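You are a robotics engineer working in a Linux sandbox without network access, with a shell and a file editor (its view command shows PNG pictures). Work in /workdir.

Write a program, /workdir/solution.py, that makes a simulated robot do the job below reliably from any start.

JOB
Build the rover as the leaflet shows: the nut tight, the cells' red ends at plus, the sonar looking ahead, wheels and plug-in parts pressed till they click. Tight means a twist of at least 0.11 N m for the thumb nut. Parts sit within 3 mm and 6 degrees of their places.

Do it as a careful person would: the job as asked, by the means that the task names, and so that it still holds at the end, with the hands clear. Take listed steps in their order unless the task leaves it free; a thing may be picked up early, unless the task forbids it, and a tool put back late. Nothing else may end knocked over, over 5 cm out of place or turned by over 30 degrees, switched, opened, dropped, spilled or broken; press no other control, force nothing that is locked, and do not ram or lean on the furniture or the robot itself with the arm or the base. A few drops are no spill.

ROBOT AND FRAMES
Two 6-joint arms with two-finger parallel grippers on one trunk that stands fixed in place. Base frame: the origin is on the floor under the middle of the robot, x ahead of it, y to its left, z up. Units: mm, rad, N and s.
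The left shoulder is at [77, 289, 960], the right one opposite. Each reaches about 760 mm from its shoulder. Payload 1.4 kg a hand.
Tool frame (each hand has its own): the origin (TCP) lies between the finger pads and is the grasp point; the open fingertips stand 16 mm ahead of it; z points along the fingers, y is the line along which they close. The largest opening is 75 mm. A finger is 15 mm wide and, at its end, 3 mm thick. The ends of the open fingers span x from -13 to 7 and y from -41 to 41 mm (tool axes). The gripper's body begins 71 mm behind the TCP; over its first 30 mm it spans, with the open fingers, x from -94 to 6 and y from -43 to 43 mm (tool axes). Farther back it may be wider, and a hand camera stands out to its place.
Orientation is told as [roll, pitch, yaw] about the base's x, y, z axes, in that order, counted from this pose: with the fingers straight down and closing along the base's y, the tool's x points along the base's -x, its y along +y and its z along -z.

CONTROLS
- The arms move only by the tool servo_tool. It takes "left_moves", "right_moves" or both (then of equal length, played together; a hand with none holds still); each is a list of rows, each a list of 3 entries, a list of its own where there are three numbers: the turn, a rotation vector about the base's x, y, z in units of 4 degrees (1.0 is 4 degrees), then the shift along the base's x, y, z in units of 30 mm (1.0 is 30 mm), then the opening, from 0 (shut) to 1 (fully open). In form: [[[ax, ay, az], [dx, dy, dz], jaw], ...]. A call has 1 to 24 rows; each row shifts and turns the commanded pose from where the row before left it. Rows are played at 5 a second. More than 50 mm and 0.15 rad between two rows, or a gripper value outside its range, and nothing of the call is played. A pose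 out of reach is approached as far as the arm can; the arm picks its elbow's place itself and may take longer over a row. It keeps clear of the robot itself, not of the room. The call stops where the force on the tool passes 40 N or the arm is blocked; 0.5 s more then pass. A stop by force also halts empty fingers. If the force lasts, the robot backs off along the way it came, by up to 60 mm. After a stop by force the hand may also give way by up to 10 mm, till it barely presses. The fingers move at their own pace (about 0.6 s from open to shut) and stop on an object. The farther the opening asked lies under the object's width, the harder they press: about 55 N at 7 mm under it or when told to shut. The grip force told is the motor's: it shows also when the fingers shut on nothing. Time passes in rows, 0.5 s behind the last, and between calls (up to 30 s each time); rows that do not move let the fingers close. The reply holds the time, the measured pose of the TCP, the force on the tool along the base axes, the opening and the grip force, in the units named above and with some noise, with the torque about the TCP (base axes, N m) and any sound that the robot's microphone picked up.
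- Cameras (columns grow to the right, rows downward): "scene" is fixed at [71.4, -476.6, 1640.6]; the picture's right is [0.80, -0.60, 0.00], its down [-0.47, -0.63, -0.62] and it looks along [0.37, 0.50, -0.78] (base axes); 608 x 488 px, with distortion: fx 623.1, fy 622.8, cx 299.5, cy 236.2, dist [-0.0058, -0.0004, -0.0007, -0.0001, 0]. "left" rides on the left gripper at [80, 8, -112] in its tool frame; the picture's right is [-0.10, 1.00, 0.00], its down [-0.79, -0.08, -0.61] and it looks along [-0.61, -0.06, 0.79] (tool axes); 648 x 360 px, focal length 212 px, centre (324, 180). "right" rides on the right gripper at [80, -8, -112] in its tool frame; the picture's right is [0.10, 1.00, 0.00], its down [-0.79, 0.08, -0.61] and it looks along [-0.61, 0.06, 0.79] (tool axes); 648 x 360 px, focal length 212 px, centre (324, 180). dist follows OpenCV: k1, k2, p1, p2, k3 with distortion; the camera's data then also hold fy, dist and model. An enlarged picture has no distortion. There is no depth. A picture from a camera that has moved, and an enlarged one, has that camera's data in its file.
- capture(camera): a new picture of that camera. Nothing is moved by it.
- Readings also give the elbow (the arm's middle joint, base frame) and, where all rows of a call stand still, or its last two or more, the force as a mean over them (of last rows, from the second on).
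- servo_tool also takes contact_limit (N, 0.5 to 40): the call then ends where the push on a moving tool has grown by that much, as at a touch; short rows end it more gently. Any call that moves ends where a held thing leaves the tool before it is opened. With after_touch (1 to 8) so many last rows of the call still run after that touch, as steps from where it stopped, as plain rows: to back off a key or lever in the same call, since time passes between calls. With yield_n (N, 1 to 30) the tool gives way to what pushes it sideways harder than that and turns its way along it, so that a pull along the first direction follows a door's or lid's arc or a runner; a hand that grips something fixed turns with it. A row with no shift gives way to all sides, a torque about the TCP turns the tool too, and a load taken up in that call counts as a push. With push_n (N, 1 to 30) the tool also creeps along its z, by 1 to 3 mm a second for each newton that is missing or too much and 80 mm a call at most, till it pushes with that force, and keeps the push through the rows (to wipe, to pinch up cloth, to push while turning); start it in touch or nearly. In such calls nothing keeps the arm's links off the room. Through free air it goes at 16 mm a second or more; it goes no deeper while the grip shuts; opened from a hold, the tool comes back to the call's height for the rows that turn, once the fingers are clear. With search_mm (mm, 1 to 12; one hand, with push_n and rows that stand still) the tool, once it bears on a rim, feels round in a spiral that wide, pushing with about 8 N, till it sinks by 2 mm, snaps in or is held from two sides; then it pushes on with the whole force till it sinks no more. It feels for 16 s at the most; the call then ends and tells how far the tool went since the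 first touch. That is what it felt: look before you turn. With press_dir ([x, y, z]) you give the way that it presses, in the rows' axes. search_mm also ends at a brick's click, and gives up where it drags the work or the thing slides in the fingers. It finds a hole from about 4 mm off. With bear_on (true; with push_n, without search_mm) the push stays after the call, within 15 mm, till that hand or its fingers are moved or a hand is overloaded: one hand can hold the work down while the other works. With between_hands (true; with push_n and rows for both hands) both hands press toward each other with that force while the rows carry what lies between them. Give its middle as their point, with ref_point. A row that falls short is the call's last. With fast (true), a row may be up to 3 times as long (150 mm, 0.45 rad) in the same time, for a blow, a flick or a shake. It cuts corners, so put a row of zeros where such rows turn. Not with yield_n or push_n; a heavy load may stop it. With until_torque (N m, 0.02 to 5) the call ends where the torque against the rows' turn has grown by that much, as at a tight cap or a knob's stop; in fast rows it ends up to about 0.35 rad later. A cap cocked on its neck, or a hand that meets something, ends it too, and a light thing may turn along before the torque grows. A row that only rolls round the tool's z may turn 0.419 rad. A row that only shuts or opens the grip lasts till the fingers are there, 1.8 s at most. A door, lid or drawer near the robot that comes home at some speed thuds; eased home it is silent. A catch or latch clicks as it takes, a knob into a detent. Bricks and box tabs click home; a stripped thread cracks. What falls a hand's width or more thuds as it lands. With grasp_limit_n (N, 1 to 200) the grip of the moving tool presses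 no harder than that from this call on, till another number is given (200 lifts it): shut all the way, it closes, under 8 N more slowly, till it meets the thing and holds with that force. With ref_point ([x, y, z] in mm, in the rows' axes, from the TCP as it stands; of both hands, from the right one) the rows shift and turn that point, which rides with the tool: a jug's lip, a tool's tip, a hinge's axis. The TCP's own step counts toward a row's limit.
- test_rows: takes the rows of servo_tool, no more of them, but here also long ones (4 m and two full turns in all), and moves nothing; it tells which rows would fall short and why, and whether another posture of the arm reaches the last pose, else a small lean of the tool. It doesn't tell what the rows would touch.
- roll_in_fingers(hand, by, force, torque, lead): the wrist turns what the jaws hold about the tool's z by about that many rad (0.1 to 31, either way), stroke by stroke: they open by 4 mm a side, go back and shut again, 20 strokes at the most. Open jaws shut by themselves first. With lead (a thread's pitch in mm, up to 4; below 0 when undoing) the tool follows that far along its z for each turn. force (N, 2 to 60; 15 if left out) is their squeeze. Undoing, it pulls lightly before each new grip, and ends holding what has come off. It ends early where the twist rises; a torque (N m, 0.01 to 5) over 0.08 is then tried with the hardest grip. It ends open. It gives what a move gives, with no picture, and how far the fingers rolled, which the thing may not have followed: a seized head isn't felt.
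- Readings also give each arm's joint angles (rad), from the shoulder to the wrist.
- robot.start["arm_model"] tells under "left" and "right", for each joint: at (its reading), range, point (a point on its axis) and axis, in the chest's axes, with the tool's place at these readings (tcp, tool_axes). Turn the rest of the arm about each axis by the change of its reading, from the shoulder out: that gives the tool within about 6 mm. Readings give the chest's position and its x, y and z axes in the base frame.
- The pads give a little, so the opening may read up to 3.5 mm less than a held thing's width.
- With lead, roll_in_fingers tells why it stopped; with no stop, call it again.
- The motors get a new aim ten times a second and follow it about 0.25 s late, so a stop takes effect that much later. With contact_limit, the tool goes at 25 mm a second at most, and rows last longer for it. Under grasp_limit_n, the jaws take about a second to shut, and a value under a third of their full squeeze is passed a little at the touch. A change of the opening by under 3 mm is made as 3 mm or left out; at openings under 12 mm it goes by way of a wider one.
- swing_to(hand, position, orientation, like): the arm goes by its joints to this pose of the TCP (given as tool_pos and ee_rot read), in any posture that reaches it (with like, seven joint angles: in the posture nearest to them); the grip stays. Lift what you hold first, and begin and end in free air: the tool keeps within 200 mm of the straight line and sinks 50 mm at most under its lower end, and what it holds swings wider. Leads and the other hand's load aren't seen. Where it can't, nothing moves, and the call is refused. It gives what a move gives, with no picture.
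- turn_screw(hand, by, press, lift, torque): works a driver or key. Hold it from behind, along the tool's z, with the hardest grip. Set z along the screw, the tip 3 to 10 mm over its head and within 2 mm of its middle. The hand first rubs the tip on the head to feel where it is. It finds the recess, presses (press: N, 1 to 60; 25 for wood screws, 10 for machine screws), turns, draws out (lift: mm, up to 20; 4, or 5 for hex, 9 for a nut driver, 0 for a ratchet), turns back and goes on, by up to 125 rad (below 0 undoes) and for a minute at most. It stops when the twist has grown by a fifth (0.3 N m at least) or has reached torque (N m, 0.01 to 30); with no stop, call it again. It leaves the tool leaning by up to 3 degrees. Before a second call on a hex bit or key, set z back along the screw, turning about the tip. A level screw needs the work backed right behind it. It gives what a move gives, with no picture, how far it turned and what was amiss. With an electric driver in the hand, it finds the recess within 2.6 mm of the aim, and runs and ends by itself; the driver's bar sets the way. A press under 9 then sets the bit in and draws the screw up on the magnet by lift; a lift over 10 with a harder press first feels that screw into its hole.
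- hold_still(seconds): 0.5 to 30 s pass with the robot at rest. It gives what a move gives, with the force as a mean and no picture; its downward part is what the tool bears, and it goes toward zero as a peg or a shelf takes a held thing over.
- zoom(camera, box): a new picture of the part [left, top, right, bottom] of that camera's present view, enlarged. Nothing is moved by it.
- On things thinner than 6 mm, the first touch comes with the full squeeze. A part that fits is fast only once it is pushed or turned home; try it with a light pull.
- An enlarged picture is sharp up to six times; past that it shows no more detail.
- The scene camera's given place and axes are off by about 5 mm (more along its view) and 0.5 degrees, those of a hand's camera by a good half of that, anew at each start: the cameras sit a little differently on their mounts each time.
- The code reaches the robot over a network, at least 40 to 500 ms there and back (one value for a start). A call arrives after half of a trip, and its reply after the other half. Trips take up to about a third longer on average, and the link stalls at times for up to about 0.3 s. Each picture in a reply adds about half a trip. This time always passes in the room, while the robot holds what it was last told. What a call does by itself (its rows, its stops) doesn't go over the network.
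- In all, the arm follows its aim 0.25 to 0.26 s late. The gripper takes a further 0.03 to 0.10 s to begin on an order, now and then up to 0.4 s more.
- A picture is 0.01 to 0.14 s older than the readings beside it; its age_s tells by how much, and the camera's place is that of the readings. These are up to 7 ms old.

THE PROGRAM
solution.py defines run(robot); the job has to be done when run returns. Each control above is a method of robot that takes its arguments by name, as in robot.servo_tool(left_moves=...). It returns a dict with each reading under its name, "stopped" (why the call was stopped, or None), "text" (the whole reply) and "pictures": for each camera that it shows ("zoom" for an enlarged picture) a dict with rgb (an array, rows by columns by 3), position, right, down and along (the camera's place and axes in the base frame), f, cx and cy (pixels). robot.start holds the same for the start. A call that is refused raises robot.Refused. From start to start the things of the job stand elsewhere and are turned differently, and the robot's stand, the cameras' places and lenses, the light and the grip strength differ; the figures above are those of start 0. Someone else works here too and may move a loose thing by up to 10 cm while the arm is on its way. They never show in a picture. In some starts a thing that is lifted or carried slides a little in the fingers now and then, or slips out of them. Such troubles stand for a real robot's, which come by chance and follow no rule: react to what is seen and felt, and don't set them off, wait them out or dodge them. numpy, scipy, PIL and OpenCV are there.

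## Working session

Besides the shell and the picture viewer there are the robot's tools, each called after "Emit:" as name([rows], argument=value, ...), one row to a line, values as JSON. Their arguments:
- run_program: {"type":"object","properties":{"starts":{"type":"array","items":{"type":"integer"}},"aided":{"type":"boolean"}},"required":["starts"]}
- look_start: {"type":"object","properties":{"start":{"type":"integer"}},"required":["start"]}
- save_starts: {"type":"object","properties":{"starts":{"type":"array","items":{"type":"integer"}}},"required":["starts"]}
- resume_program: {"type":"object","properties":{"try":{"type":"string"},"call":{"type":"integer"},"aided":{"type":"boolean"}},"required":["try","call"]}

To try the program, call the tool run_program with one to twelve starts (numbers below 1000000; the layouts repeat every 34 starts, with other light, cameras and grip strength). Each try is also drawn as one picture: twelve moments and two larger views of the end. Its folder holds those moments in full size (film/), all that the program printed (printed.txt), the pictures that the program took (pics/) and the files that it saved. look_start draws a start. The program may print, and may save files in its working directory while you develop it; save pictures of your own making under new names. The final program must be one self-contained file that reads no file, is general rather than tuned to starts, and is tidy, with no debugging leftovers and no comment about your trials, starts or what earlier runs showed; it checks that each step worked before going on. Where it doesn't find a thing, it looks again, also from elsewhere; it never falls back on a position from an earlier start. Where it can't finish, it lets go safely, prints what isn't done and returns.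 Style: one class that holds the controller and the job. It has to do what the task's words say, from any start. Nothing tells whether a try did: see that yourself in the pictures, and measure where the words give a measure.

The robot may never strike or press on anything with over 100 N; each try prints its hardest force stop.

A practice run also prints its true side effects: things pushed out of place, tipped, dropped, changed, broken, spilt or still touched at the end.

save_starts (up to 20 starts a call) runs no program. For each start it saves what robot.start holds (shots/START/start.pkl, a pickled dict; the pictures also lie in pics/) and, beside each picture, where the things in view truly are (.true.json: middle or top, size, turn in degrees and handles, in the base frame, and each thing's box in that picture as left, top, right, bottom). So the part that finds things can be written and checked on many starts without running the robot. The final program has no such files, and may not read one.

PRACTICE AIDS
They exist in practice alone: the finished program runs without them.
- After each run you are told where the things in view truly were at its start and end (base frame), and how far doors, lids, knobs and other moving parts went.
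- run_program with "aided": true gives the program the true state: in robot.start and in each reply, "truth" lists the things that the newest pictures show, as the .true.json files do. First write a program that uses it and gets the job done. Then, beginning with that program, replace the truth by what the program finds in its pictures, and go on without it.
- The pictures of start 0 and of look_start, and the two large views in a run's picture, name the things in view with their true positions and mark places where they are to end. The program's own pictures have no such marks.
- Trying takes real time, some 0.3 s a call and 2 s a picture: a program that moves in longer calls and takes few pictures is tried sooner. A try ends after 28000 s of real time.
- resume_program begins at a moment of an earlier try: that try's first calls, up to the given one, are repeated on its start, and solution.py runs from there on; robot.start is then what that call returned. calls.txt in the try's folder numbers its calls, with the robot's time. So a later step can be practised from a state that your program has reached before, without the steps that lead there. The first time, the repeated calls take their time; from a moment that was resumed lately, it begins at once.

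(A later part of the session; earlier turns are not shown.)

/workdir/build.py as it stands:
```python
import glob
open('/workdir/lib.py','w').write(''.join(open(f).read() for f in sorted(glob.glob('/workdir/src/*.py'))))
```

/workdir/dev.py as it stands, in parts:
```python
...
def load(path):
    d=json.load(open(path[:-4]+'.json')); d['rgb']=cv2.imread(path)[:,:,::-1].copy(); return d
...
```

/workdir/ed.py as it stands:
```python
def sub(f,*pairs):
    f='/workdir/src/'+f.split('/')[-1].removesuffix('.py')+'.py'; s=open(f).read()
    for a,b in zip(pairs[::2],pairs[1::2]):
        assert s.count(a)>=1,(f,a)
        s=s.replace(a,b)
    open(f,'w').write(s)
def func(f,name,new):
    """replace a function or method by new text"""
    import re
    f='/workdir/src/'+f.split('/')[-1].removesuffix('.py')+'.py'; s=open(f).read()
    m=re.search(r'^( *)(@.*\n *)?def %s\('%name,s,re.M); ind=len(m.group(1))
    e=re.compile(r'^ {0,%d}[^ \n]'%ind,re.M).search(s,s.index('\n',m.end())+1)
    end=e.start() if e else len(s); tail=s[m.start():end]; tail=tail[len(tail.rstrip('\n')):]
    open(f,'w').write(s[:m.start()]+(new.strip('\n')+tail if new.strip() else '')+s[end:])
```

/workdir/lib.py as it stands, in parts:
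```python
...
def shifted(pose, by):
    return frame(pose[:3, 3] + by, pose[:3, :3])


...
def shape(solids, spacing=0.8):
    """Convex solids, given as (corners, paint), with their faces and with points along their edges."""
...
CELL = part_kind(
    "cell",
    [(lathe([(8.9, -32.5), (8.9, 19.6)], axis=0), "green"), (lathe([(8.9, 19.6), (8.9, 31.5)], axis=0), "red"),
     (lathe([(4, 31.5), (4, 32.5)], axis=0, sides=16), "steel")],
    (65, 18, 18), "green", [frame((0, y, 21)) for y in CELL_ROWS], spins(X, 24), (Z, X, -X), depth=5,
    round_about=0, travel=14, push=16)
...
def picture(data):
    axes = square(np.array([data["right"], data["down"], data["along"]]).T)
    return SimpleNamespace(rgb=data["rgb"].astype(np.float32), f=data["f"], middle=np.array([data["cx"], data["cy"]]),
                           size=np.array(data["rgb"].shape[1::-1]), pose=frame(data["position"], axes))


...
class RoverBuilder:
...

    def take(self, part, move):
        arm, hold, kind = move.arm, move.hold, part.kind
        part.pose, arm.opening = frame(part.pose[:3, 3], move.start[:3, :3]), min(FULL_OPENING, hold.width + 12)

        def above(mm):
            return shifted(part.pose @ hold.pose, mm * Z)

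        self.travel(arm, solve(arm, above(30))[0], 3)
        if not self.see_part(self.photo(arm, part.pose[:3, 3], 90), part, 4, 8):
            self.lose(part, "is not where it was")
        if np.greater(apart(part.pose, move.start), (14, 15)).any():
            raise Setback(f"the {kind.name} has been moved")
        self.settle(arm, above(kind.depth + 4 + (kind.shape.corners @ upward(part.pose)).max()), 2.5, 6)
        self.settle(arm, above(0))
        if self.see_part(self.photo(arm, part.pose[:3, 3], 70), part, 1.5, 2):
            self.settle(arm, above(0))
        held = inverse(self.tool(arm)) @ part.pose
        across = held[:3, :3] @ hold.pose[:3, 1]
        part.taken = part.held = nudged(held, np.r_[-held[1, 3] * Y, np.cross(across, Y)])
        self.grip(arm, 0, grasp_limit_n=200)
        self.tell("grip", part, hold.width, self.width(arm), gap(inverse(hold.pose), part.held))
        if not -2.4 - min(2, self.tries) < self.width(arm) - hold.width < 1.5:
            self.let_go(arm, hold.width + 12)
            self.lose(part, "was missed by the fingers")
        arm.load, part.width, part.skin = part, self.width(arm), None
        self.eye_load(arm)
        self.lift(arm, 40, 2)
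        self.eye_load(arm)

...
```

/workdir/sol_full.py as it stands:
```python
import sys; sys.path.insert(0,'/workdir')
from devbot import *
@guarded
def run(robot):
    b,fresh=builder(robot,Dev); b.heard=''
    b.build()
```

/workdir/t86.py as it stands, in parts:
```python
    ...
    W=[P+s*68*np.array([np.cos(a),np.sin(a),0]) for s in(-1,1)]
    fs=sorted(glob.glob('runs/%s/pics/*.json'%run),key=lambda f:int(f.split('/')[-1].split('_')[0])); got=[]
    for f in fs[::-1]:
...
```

View /workdir/tmp/m.png

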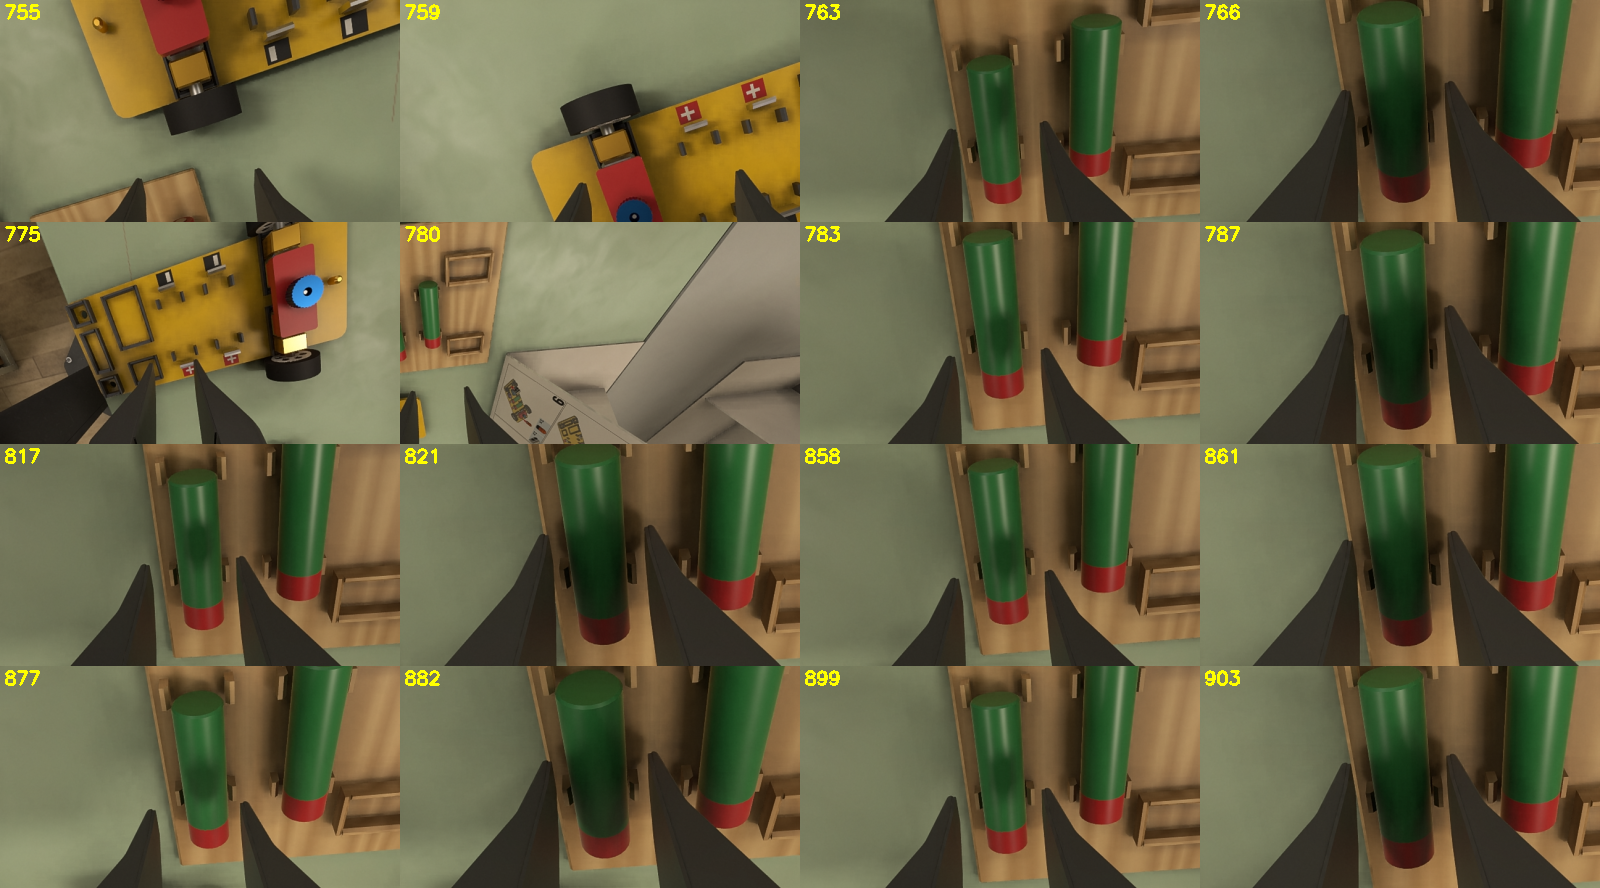

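```bash
cd /workdir; cat > t87.py <<'E'
"""crops round a base-frame point through a run: t87.py run x y z span n"""
import sys,json,glob,numpy as np,cv2
run=sys.argv[1]; P=np.array(list(map(float,sys.argv[2:5]))); span=float(sys.argv[5]); n=int(sys.argv[6]); hi=int(sys.argv[7]) if len(sys.argv)>7 else 9999; lo=int(sys.argv[8]) if len(sys.argv)>8 else 0
got=[]
for f in sorted(glob.glob('runs/%s/pics/*.json'%run),key=lambda f:int(f.split('/')[-1].split('_')[0])):
    k=int(f.split('/')[-1].split('_')[0])
    if not lo<=k<=hi: continue
    d=json.load(open(f)); im=cv2.imread(f[:-4]+'png'); R=np.array([d['right'],d['down'],d['along']])
    L=R@(P-np.array(d['position'])); u=d['cx']+d['f']*L[0]/L[2]; v=d['cy']+d['f']*L[1]/L[2]
    if L[2]>0 and 0<u<im.shape[1] and 0<v<im.shape[0]:
        h=span/2*d['f']/L[2]; s=130/h; c=cv2.warpAffine(im,np.array([[s,0,130-s*u],[0,s,130-s*v]]),(260,260))
        cv2.putText(c,str(k),(4,18),0,.6,(0,255,255),2); got.append(c)
print(len(got)); got=[got[i] for i in np.unique(np.linspace(0,len(got)-1,n).astype(int))]
got+=[np.zeros_like(got[0])]*(-len(got)%6)
cv2.imwrite('tmp/m.png',np.vstack([np.hstack(got[i:i+6]) for i in range(0,len(got),6)]))
E
python3 t87.py 083_start160 520 339 755 150 12 764; sed -n '/^def holds(/,/^def /p' lib.py
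```

```text
27
def holds(kind, first_up, second_up, seated, seating):
    """Tool poses in a part's frame, with the width held, that suit it with the one and with the other side up.

    It may be taken from its seat, and it may be bound for its seat; the fingers then keep above the seat's rim.
    """
    result = []
    for k in kind.grips if seating else kind.table_grips:
        across = np.eye(3)[k]
        if across @ first_up or across @ second_up:
            continue
        for degrees in range(-54, 55, 3 if first_up @ second_up == 0 else 6):
            z = turn(across, degrees) @ -first_up
            tilts = angle(z, -first_up), angle(z, -second_up)
            if tilts[1] > (kind.lean if seating else 55):
                continue
            tip = z * kind.depth
            for up, tilt, rim in zip((first_up, second_up), tilts, (kind.rim * seated, kind.rim * seating)):
                tip = tip + up * max(0, lowest(kind, up) + rim + 2 + 6 * np.sin(np.radians(tilt)) - tip @ up)
            for y in (across, -across):
                pose = frame(tip, np.array([np.cross(y, z), y, z]).T) @ frame(-TIP)
                result.append(SimpleNamespace(pose=pose, width=kind.size[k], tilts=tilts))
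    return result


# ---------------------------------------------------------------- the controller and the job

STIFFNESS = np.array([80e3, 80e3, 80e3, 10e3, 10e3, 10e3])
FRICTION = np.array([[-0.004, -0.025, -0.011, -0.008, -0.010, -0.007], [0.004, 0.020, 0.008, 0.008, 0.010, 0.008]])
LEADS = np.array([0.175, 0.175, 0.175, 0.48, 0.48, 0.48])
JERKS = np.array([0.003, 0.003, 0.006, 0.002, 0.0013, 0.002])
JOINT_CHOICES = np.array(list(itertools.product((0, 1), repeat=6))[1:])
HEADING, SHOULDER, WRIST = 0, 1, np.arange(6) > 2
SLACK = np.array([-0.0025, -0.0005, -0.0005, -0.0008, -0.0015, -0.0007])
SAG = np.array([0, 0.025, 0.025, 0.011, 0.009, 0])
CHASSIS_SLOTS = np.s_[60:64]
FOLDED = np.array([0.0, -0.1, 1.75, 1.25, 0.0, 0.0])
# Row by row, the sideways force (N) and the twist (N mm) that go with each newton of a downward push.
SWAYS = np.array([(size * np.cos(k), size * np.sin(k), 8 * np.sin(0.7 * k))
                  for k, size in enumerate((0, 0.07, 0.13, 0.13, 0.13, 0.13, 0.13, 0.13, 0.09, 0.05))] + [(0, 0, 0)])
FULL_OPENING = 75.0
TIGHT = 0.24


class Setback(Exception):
    """A step that did not work and may be tried again."""


class Cramped(Setback):
    """A move that was not begun, as the robot itself is in its way."""


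@dataclasses.dataclass(eq=False)
class Part:
    """A part with its pose on the table, its seat on the chassis, or its pose and width between the fingers.

    floor is how high over the table it rests, or None if it does not lie flat on a known level. It is stiff if it has
    withstood a press. Its skin is points on it, with the colours that they showed when it was taken.
    """

    kind: SimpleNamespace
    pose: np.ndarray
    floor: float = None
    seat: np.ndarray = None
    fast: bool = False
    has_clicked: bool = False
    stiff: bool = False
    proud: float = 0.0
    ends_told: bool = False
    held: np.ndarray = None
    taken: np.ndarray = None
    width: float = 0.0
    skin: tuple = None


class RoverBuilder:
    """Builds the rover with two soft arms, steering by the cameras on the hands."""

    def __init__(self, robot):
        self.robot, self.reading, self.heard = robot, dict(robot.start), ""
        self.arms = [arm_geometry(robot.start, side) for side in ("left", "right")]
        for k, (arm, side) in enumerate(zip(self.arms, ("left", "right"))):
            arm.side, arm.as_read = side, arm_geometry(robot.start, side)
            arm.joint_slots, arm.mount_slots, arm.base_slots = (np.s_[30 * k + a:30 * k + b]
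                                                                for a, b in ((0, 18), (18, 24), (24, 30)))
            arm.aim, arm.opening, arm.load, arm.trend = read_tool(robot.start, side), FULL_OPENING, None, np.zeros(6)
            arm.lens = picture(robot.start["pictures"][side])
            arm.mount, arm.table_tint = inverse(arm.aim) @ arm.lens.pose, None
            arm.home = FOLDED + (np.sign(arm.root[1]) * 0.75, 0, 0, 0, 0, 0)
        # What is learnt on the way: the errors of each arm's joints, camera and base, then where the chassis lies.
        self.adopt(np.r_[np.tile(np.r_[np.zeros(6), SLACK, SAG, np.zeros(10), -0.013, 0], 2), 500, 0, 740, 0])
        doubts = np.r_[[0.012] * 3, [0.05] * 3, [0.001] * 6, 0.6 * SAG, [3] * 3, [0.005] * 3, [5] * 3, 0.005, 0.007, 0]
        causes = np.diag(np.r_[doubts, doubts, 100, 100, 20, 1])
        # A wrist that is out of true shows less at the fingertips than its lever would have it.
        causes[[24, 54], [3, 33]] = 250 * doubts[3]
        self.doubt = causes @ causes.T
        self.chassis, self.parts, self.lost_at, self.lost_wheel = np.eye(4), [], None, np.eye(4)
        self.random = np.random.default_rng(0)
        self.ready, self.bearable, self.tries = False, -1.0, 0
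        self.ground = np.where(MAP_PLACES[..., 0] > 480, 300, 100).astype(np.float32)
        self.frames = np.zeros(MAP_SHAPE, np.float32)
        self.bare, self.wood, self.board, self.kept_clear = np.zeros((4, *MAP_SHAPE), bool)

    # ------------------------------------------------------------ where the hands are

    def adopt(self, learnt):
        self.learnt = learnt
        for arm in self.arms:
            arm.base = nudged(frame(arm.root), learnt[arm.base_slots]) @ frame(-arm.root)

    def motors(self, arm):
        return arm.zero + arm.signs * np.array(self.reading[arm.side + "_joint angles"])[JOINTS]

    def command(self, arm):
        return solve(arm.as_read, arm.aim)[0]

    def bend(self, arm, angles, trend):
        return bends(arm, angles, trend) @ self.learnt[arm.joint_slots]

    def joints(self, arm):
        """The true joint angles."""
        motors = self.motors(arm)
        return motors + self.bend(arm, motors, arm.trend)

    def tool(self, arm):
        return links(arm, self.joints(arm))[0]

    def mount(self, arm):
        return nudged(arm.mount, self.learnt[arm.mount_slots])

    def width(self, arm):
        return self.reading[arm.side + "_width"]

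    def force(self, arm):
        return np.array(self.reading.get(arm.side + "_mean force", self.reading[arm.side + "_wrist_force"]))

    def table(self):
        return self.learnt[CHASSIS_SLOTS][2]

    def feasible(self, arm, tools):
        """The true joint angles for tool poses, and the rad they keep from their ends, full stretch and the platform.

        The pose as it truly is has to be within the arm's range as well as the pose as it is read.
        """
        angles = solve(arm, tools)[0]
        both = np.array([angles - self.learnt[arm.joint_slots][:6], solve(arm.as_read, tools)[0]])
        room = np.minimum(both - arm.limits[:, 0], arm.limits[:, 1] - both).min(axis=-1)
        room = np.minimum(room, both[..., 2] - 0.25).min(axis=0)
        near = (room > -0.1) & (tools[..., 0, 3] < PLATFORM[0] + 330)
        room[near] = np.minimum(room[near], (off_platform(arm.as_read, both[:, near]).min(axis=0) - 18) / 100)
        return angles, room

    # ------------------------------------------------------------ moving

    def note(self, reply):
        self.reading = reply
        self.heard += str(reply.get("heard", ""))

    def clicked(self):
        """Whether something has snapped home in this step, and nothing has popped out since."""
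        return self.heard.rfind("snap") > self.heard.rfind("pop")

    def nears_robot(self, arm, commands):
        """Whether a series of commands closes in on the platform or the other arm."""
        other = self.partner(arm)
        theirs = np.array([self.motors(other), self.command(other)])
        gaps = np.minimum(off_platform(arm.as_read, commands), clearance(arm.as_read, commands, other.as_read, theirs))
        return gaps.min() < min(22, gaps[0] - 1)

    def moves(self, steps):
        """The rows of a call, for (arm, nudges of its commanded pose) pairs."""
        return {arm.side + "_moves": [[(s[3:] / np.radians(4)).tolist(), (s[:3] / 30).tolist(),
                                       arm.opening / FULL_OPENING] for s in nudges] for arm, nudges in steps}

    def send(self, commands, still=0, **options):
        """Play equally long lists of joint commands, given as (arm, list) pairs, and then rows that stand still."""
        rows, cramped = [], False
        for arm, angles in commands:
            allowed = np.clip(np.reshape(angles, (-1, 6)), arm.limits[:, 0] + 0.03, arm.limits[:, 1] - 0.03)
            allowed[:, 2] = np.maximum(allowed[:, 2], 0.15)
            aims = [arm.aim, *links(arm.as_read, allowed)[0]]
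            rows.append([gap(a, b) for a, b in zip(aims, aims[1:])] + [np.zeros(6)] * still)
            cramped = cramped or self.nears_robot(arm, np.vstack([self.command(arm), allowed]))
        steps = np.array(rows)
        sizes = np.maximum(np.linalg.norm(steps[..., :3], axis=-1) / 48,
                           np.linalg.norm(steps[..., 3:], axis=-1) / 0.145)
        cuts = np.maximum(1, np.ceil(sizes.max(axis=0))).astype(int)
        steps = np.repeat(steps / cuts[:, None], cuts, axis=1)
        for first in range(0, steps.shape[1], 24):
            parts = list(zip((arm for arm, _ in commands), steps[:, first:first + 24]))
            moves = self.moves(parts)
            # A row that falls short would leave the commanded pose unknown.
            if cramped and "fall short" in self.robot.test_rows(**moves)["text"]:
                self.tell("cramped")
                raise Cramped("the arm would come too near the robot itself")
            for arm, part in parts:
                arm.aim = functools.reduce(nudged, part, arm.aim)
            self.note(self.robot.servo_tool(**moves, **options))
            if self.reading["stopped"]:
                self.halted([arm for arm, _ in commands], self.reading["stopped"])

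    def halted(self, arms, reason):
        """After a stop: let go of whatever is part of the rover, and get clear of it."""
        fixed = [arm for arm in self.arms
                 if arm.opening < self.width(arm) - 3 and (not arm.load or arm.load.seat is not None)]
        for arm in fixed:
            arm.opening, arm.load = min(FULL_OPENING, self.width(arm) + 12), None
        if fixed:
            self.note(self.robot.servo_tool(**self.moves([(arm, np.zeros((4, 6))) for arm in fixed])))
        for arm in arms:
            self.free(arm)
        raise Setback(reason)

    def free(self, arm):
        """After a call that leaves the commanded pose unknown: rise into free air and command a known one."""
        for _ in range(4):
            low = read_tool(self.reading, arm.side)[2, 3]
            self.note(self.robot.servo_tool(**self.moves([(arm, [np.r_[15 * Z, 0, 0, 0]] * 4)])))
            if read_tool(self.reading, arm.side)[2, 3] > low + 30:
                break
        arm.aim = read_tool(self.reading, arm.side)
        self.swing(arm, self.motors(arm))

    def swing(self, arm, motors):
        """Command joint angles outright. Rows only add to the commanded pose, which so drifts over time."""
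        aim = links(arm.as_read, motors)[0]
        orientation = Rotation.from_matrix(aim[:3, :3] @ DOWN).as_euler("xyz")
        try:
            self.note(self.robot.swing_to(hand=arm.side, position=aim[:3, 3].tolist(), orientation=orientation.tolist(),
                                          like=list(self.reading[arm.side + "_joint angles"])))
            arm.aim = aim
        except self.robot.Refused:
            pass

    def eased(self, arm):
        """The command that holds the arm where it is, with no heavy joint about to slip."""
        motors = self.motors(arm)
        return np.clip(self.command(arm), *motors + FRICTION * (2, 0.6, 0.6, 0.8, 2, 2))

    def commands(self, arm, path):
        """Commands that take the joints along a path of true angles, leading each by what its friction needs.

        The first of them only takes up the friction, so that the joints set off together.
        """
        here, command, result = self.joints(arm), self.eased(arm), []
        for angles in path:
            moving = np.abs(angles - here) > 0.0003
            arm.trend = np.where(moving, np.sign(angles - here), arm.trend)
            for at in [angles] if result else [here, angles]:
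                lead = (np.where(arm.trend > 0, FRICTION[1], FRICTION[0])
                        - self.bend(arm, at - self.learnt[arm.joint_slots][:6], arm.trend))
                command = np.where(moving, at + lead, command)
                result.append(command)
            here = np.where(moving, angles, here)
        return result

    def straight(self, arm, goal, step):
        """True joint angles along the straight way to a tool pose, at most step mm apart."""
        start = self.tool(arm)
        way = gap(start, goal)
        n = int(max(np.linalg.norm(way[:3]) / step, np.linalg.norm(way[3:]) / 0.1)) + 1
        return solve(arm, np.array([nudged(start, way * (k + 1) / n) for k in range(n)]))[0]

    def follow(self, arm, path, still=2):
        self.send([(arm, self.commands(arm, path))], still)

    def glide(self, arm, goal, step=12, still=2):
        self.follow(arm, self.straight(arm, goal, step), still)

    def best_step(self, arm, point, miss, weights, choices):
        """The joint step against a miss at a point. The joints move in jerks, so only those that help are used."""
        effects = choices[:, None] * (weights @ jacobian(arm, self.joints(arm), point))
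        normal = effects.transpose(0, 2, 1) @ effects + 80 * np.eye(6)
        steps = -np.linalg.solve(normal, (weights @ miss @ effects)[..., None])[..., 0]
        left = np.sum((weights @ miss + np.einsum("nij,nj->ni", effects, steps)) ** 2, axis=1)
        return steps[np.argmin(left + np.sum((effects * JERKS) ** 2, axis=(1, 2)) + 80 * np.sum(steps ** 2, axis=1))]

    def trim(self, arm, measure, point, ways, mm, along, tries=9, wrist_only=False):
        """Correct a miss at a point of the tool till it is within so many mm beside some ways, and along them.

        The wrist's joints always take a run-up from the same side, so that their friction is the same each time.
        """
        weights, marks, boost = (6 if wrist_only else 32) * np.eye(6), np.full(6, np.nan), np.zeros(6)
        choices = JOINT_CHOICES[:7] if wrist_only else JOINT_CHOICES
        free = np.linalg.pinv(ways) @ ways
        weights[:3, :3] = np.eye(3) - (1 - min(0.6, mm / along)) * free
        for leeway in np.linspace(1, 2, tries):
            miss = measure() / leeway
            if np.linalg.norm(miss[:3]) > 40:
                self.halted([arm], "the arm does not follow its commands")
            sizes = np.linalg.norm([miss[:3] - free @ miss[:3], free @ miss[:3], miss[3:]], axis=1)
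            if (sizes < (mm, along, 0.035)).all():
                return True
            before, miss = self.joints(arm), miss * leeway
< truncated lines 295-1587 >
...@ DOWN) @ frame(-TIP)
                          for lean in (turn(X, a) for a in range(-30, 31, 10))
                          for tilt in range(30, 60, 5) for spin in (0, 180)])
        for arm, wheel in zip(self.arms, wheels):
            pose = self.pose_of(wheel) @ frame(wheel.proud * X)
            angles, hub, way = solve(arm, pose @ poses)[0], pose[:3, 3], -pose[:3, 0]
            most, lasting = self.strength(arm, angles, hub, way)
            costs.append(np.maximum(*(self.costs(arm, pose @ frame(mm * X) @ poses, 54, obstacles) for mm in (0, 22)))
                         - lasting / 20 + self.whim(len(poses)))
            mosts.append(most)
            aims.append(np.stack([at + self.pushing(arm, at, hub, np.outer(forces, way)) for at in angles], axis=1))
        gaps = np.array([[clearance(self.arms[1], rights, self.arms[0], left[None]) for left in lefts]
                         for lefts, rights in zip(*aims)])
        hardest = np.minimum(np.minimum.outer(*mosts), 8 + 4 * np.logical_and.accumulate(gaps > -28).sum(axis=0))
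        totals = np.add.outer(*costs) - hardest / 2 + np.maximum(0, -gaps[:-1].min(axis=0)) / 15
        if np.isinf(totals.min()):
            raise Setback("there is no room to press the wheels")
        best = np.unravel_index(totals.argmin(), totals.shape)
        self.facts = hardest[best], [most[k] for most, k in zip(mosts, best)], gaps[(slice(None), *best)].round()
        return list(zip(self.arms, wheels, poses[list(best)]))

    def see_wheels(self, wheels):
        self.loosen_chassis(3, 2)
        for wheel in wheels:
            wheel.fast = False
            self.inspect(wheel, self.view_seat(wheel, 0))

    def grip_wheels(self, grips):
        """Bring the hands to the wheels from outside, and shut them; gives whether each has got hold of one."""
        def beside(wheel, hold, mm, up=0):
            return shifted(self.pose_of(wheel) @ frame((wheel.proud + mm) * X) @ hold, up * Z)

        self.route(self.arms[1], self.arms[1].home, 0)
        for arm, wheel, hold in grips:
            arm.opening = 58.0
            self.route(arm, solve(arm, beside(wheel, hold, 26, 40))[0], 3)
            self.settle(arm, beside(wheel, hold, 22), 2, 2)
            self.see_chassis(self.photo(arm, self.pose_of(wheel)[:3, 3], 170), 4, 1)
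            self.glide(arm, beside(wheel, hold, 0, 1), 5)
            self.settle(arm, beside(wheel, hold, 0), 1.5, 2)
        for arm in self.arms:
            arm.opening = 0.0
        self.send([(arm, []) for arm in self.arms], 6, grasp_limit_n=200)
        self.tell("gripped", [self.width(arm) for arm in self.arms])
        return all(abs(self.width(arm) - 42) < 2.5 for arm in self.arms)

    def wheel_pushes(self, grips):
        return [self.loaded(arm, self.pose_of(wheel)[:3, 3], -self.pose_of(wheel)[:3, 0]) for arm, wheel, _ in grips]

    def pull_wheels(self, grips):
        """Pull lightly on both wheels; gives by how many mm one has come off, which is 0 where both hold."""
        before = apart(*(self.tool(arm) for arm in self.arms))[0]
        for newtons in (10, 14, 17):
            self.bear(self.wheel_pushes(grips), 0, -newtons)
            self.relax(*self.arms)
            self.tell("pulled", round(apart(*(self.tool(arm) for arm in self.arms))[0] - before, 1))
            if (parted := apart(*(self.tool(arm) for arm in self.arms))[0] - before) > 12:
                return parted
        return 0

    def squeeze_wheels(self, wheels):
        """Take a wheel in each hand and press till both have clicked, each hand holding against the other.

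        A wheel does not click the wrong way round. So one that has withstood a hard press, and then comes off silently
        under a light pull, is taken to face the other way.
        """
        self.see_wheels(wheels)
        grips, fast, parted = self.plan_squeeze(wheels), False, 0
        clicked_before = any(wheel.has_clicked for wheel in wheels)
        outward = [self.pose_of(wheel)[:3, 0] for _, wheel, _ in grips]

        def clicks():
            return clicked_before + self.heard.count("snap") - self.heard.count("pop")

        if self.grip_wheels(grips):
            hardest = self.bear_till(lambda: clicks() > 1, self.wheel_pushes(grips), WHEEL.push // 2, 41)
            for _ in range(2):
                self.relax(*self.arms)
            fast, in_doubt = clicks() > 1, self.tries > 1 or not all(wheel.ends_told for wheel in wheels)
            if not fast and in_doubt and hardest > 33 - 2 * self.tries:
                fast = not (parted := self.pull_wheels(grips))
            for wheel in wheels:
                wheel.has_clicked, wheel.stiff = fast or clicks() > 0, wheel.stiff or (self.tries > 0 and hardest < 37)
        for arm in self.arms:
            arm.opening = 58.0
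        self.send([(arm, []) for arm in self.arms], 4)
        self.together([self.straight(arm, shifted(self.tool(arm), 25 * way + 10 * Z), 6)
                       for arm, way in zip(self.arms, outward)])
        for arm in self.arms:
            self.lift(arm, 50)
        if parted:
            self.recover()
            wheel = min(wheels, key=lambda wheel: self.see_seated(self.view_seat(wheel, 0), wheel).score)
            facing = np.eye(3) if "pop" in self.heard else HALF_TURN
            self.unseat(wheel, self.pose_of(wheel) @ frame(parted * X, facing), "has come off")
        if not fast:
            raise Setback("a wheel is not pressed home")
        self.see_wheels(wheels)
        for wheel in wheels:
            wheel.fast = True

    def press_home(self, part):
        """Press a part that stands proud of its seat with the fingertips."""
        self.inspect(part)
        top = self.pose_of(part)[:3, 3] + part.kind.size[2] / 2 * Z
        arm, tool = self.fingertips_on(part, top, 41 if part.stiff else 1.35 * part.kind.push)
        tool = inverse(self.chassis) @ tool
        self.travel(arm, solve(arm, shifted(self.chassis @ tool, 30 * Z))[0], 3)
        self.sight_chassis(arm, top)
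        self.settle(arm, shifted(self.chassis @ tool, (4 + max(0, part.proud)) * Z), 1, 2)
        self.sweep(arm, SHOULDER, 9, -Z)
        self.press(arm, top, part.kind, 41 if part.stiff else min(38, 2 * part.kind.push))
        self.relax(arm)
        self.lift(arm, 45)
        if not self.clicked():
            self.inspect(part, self.sight_chassis(arm, top))
            if part.kind.push and not part.has_clicked and not part.stiff:
                part.stiff, self.bearable = True, -1.0
                raise Setback(f"the {part.kind.name} needs a harder push")
            if part.proud > 1.5 or (part.kind.push and not part.has_clicked):
                part.ends_told = False
                self.unseat(part, shifted(self.pose_of(part), 2 * Z), "does not go home")
        part.fast = part.has_clicked = True

    # ------------------------------------------------------------ the job

    def tell_ends(self, part):
        """Find the top of the sonar by how high its eyes sit, and that of another plug-in box by its label."""
        axes, twin = part.pose[:3, :3], frame(axes=turn(Y, 180))
        arm = self.look_from(part.pose[:3, 3], 140, 400, lambda ways: np.minimum(np.abs(ways @ axes[:, 2]), 0.8)
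                             - (part.kind is SONAR) * 0.6 * ways @ axes[:, 1])
        pic = self.photo(arm, part.pose[:3, 3], 70)
        if not self.see_part(pic, part, 4, 8):
            part.pose = part.pose @ twin
            if not self.see_part(pic, part, 4, 8):
                self.lose(part, "is not where it was")
        local = inverse(pic.pose) @ part.pose
        if part.kind is not SONAR:
            end, steps = np.sign(inverse(local)[2, 3]), np.linspace(-4, 4, 17)
            face = carry(local, [[(x, y, end * part.kind.size[2] / 2) for x in steps] for y in steps])
            dark, bright = np.percentile(colours_at(pic.rgb, pixels(pic, face)).min(axis=-1), (15, 92))
            marks, part.ends_told = (end * (bright - 1.5 * dark - 10), 0), True
        else:
            marks = [fit(pic, SONAR.shape, pose, self.scenery(pic, part), None, spread(0.5, 1), (1.0, 0.7)).metal
                     for pose in (local, local @ twin)]
            part.ends_told = abs(axes[2, 2]) > 0.7
        self.tell("ends", part, pic, marks)
        if marks[1] > marks[0]:
            part.pose = part.pose @ twin

    def mount_part(self, part):
        """Bring a part to a free seat of its kind, by way of as many new grips as it needs."""
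        seats = self.free_seats(part.kind)
        if part.kind is WHEEL:
            seats = [seat @ frame(axes=turn(X, degrees)) for seat in seats for degrees in (0, -15, 15)]
        for _ in range(9):
            if part.kind in (CONTROLLER, RADIO, SENSOR, SONAR) and not part.ends_told:
                self.tell_ends(part)
            if not (move := self.plan(part, seats)):
                if part.floor != 0:
                    self.lose(part, "cannot be taken as it was seen to lie")
                return self.draw_near(part)
            self.tell("plan", part, move)
            self.take(part, move)
            if move.seating:
                return self.seat(part, move)
            self.put_down(part, move)
        raise Setback(f"the {part.kind.name} cannot be brought to its seat")

    def search(self):
        """Look for the missing parts from many places, beginning where the last one was lost."""
        middle = self.chassis[:3, 3]
        near = middle if self.lost_at is None else np.r_[self.lost_at[:2], self.table()]
        places = [np.array([x, y, self.table()]) for x in (340, 480, 620) for y in range(-450, 451, 180)]
        for place in [near, middle] * 2 + sorted(places, key=lambda place: np.linalg.norm(place - near)):
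            if place is near:
                self.gather_seated(near)
            if not self.missing():
                break
            slant = Z + 0.5 * unit(self.random.normal(size=3))
            arm = self.look_from(place, 240, 520, lambda ways: ways @ slant)
            self.scan(arm, self.lost_at is not None)
            if self.missing() and self.lost_at is not None and np.linalg.norm(place - middle) < 130:
                self.gather_strays(arm)
        self.chart()
        if self.missing():
            self.lost_at = near
            raise Setback(f"a {self.missing()[0].name} is nowhere to be seen")

    def recover(self):
        """After a setback: get the hands free and clear, and see where the chassis is."""
        self.relax(*self.arms)
        for arm in self.arms:
            if arm.load and (arm.load.seat is not None or self.width(arm) < arm.load.width - 4):
                if arm.load.seat is None:
                    self.check_load(arm)
                self.let_go(arm, arm.load.width + 8)
            elif self.tool(arm)[2, 3] < self.table() + 70:
                if not arm.load and self.width(arm) > arm.opening + 5:
                    self.grip(arm, self.width(arm) + 9)
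                try:
                    self.lift(arm, 45)
                except Cramped:
                    self.free(arm)
        for arm in self.arms:
            if arm.load:
                self.set_aside(arm)
        try:
            self.sight_chassis(self.look_down(self.chassis[:3, 3]), self.chassis[:3, 3], 8, 3, 220)
        except Setback:
            self.find_chassis()

    def get_ready(self):
        """Find the chassis, learn how each arm errs, and survey the table."""
        for arm in self.arms:
            self.swing(arm, self.motors(arm))
        self.find_chassis()
        for arm in self.arms:
            self.overlook(arm, 420, self.chassis[1, 3] + np.sign(arm.root[1]) * 200)
            if not (self.learn_mount(arm) and self.calibrate(arm)):
                raise Setback(f"the {arm.side} camera does not show the chassis well")
        self.survey()
        self.ready = True

    def next_step(self):
        """What is to be done next in the leaflet's order, as words and a call; None once the rover is built."""
        if not self.ready:
            return "find the parts", self.get_ready
        if self.missing():
            return f"find the {self.missing()[0].name}", self.search
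        if self.awkwardness(self.chassis[None])[0] > self.bearable:
            return "bring the chassis within reach", self.station
        for kind in LEAFLET_ORDER:
            parts = [part for part in self.parts if part.kind is kind]
            proud = [part for part in parts if part.seat is not None and not part.fast]
            loose = [part for part in parts if part.seat is None]
            if proud and kind not in (NUT, WHEEL):
                return f"press the {kind.name} home", functools.partial(self.press_home, proud[0])
            if loose:
                nearest = min(loose, key=lambda part: part.pose[0, 3])
                return f"mount the {kind.name}", functools.partial(self.mount_part, nearest)
            if proud and kind is NUT:
                return "tighten the thumb nut", functools.partial(self.tighten, proud[0])
            if proud:
                return "press the wheels home", functools.partial(self.squeeze_wheels, parts)
        return None

    def build(self):
        """Work through the leaflet. A step that fails is tried anew; if it fails again, the chassis is put right."""
        setbacks, patience, shaken = collections.Counter(), 36, False
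        while step := self.next_step():
            words, call = step
            self.heard, self.tries = "", setbacks[words]
            held_fast = [part for part in self.parts if part.fast and part.kind.push]
            if self.tries > 6 or not patience:
                break
            try:
                if shaken and self.ready:
                    self.recover()
                else:
                    self.tell("step", words)
                    call()
                    del setbacks[words]
                shaken = False
            except (Setback, self.robot.Refused, ValueError) as setback:
                print(f"Setback ({words}): {setback}.")
                self.tell("setback", setback)
                setbacks[words], patience, shaken = self.tries + 1, patience - 1, True
                if self.tries % 2:
                    self.bearable = -1.0
                for part in self.parts:
                    part.has_clicked |= part.seat is not None and self.clicked()
            for part in held_fast if "pop" in self.heard else ():
                part.fast = False
        self.retire()
        print(f"Not done: {step[0]}, and what follows that in the leaflet." if step else "The rover is built.")

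    def retire(self):
        """Let go of what is held, and draw both arms back."""
        for arm in self.arms:
            for action in (self.set_aside,) * bool(arm.load) + (lambda arm: self.route(arm, arm.home, 2),):
                with contextlib.suppress(Setback, self.robot.Refused, ValueError):
                    action(arm)
```

View /workdir/tmp/m.png

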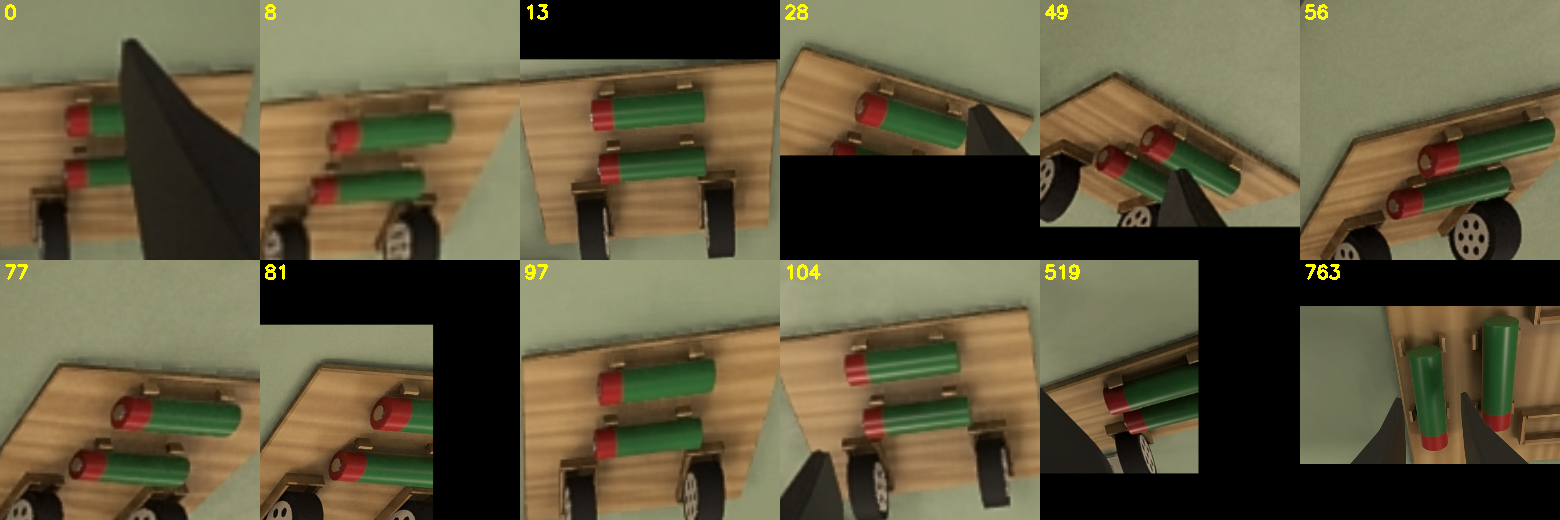

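```bash
cd /workdir; cp -r src src_083; cat > /tmp/e.py <<'E'
from ed import *
sub('i_handle','''    def take(self, part, move):
        arm, hold, kind = move.arm, move.hold, part.kind
''','''    def take(self, part, move):
        """Grip a part and lift it. A cell may have slid in its cradle, so later tries go beside the cradle's pegs."""
        arm, hold, kind = move.arm, move.hold, part.kind
        aside = (0, -11, 11)[self.tries % 3] * X * (kind is CELL and hold.width < 30)
''','''            return shifted(part.pose @ hold.pose, mm * Z)
''','''            return shifted(part.pose @ shifted(hold.pose, aside), mm * Z)
''')
E
PYTHONPATH=. python3 /tmp/e.py && python3 build.py && python3 chk.py; grep -A3 "^def shifted" lib.py; cp sol_full.py solution.py
```

```text
unused tell args
never used RoverBuilder
never used __init__
never used build
def shifted(pose, by):
    return frame(pose[:3, 3] + by, pose[:3, :3])
```

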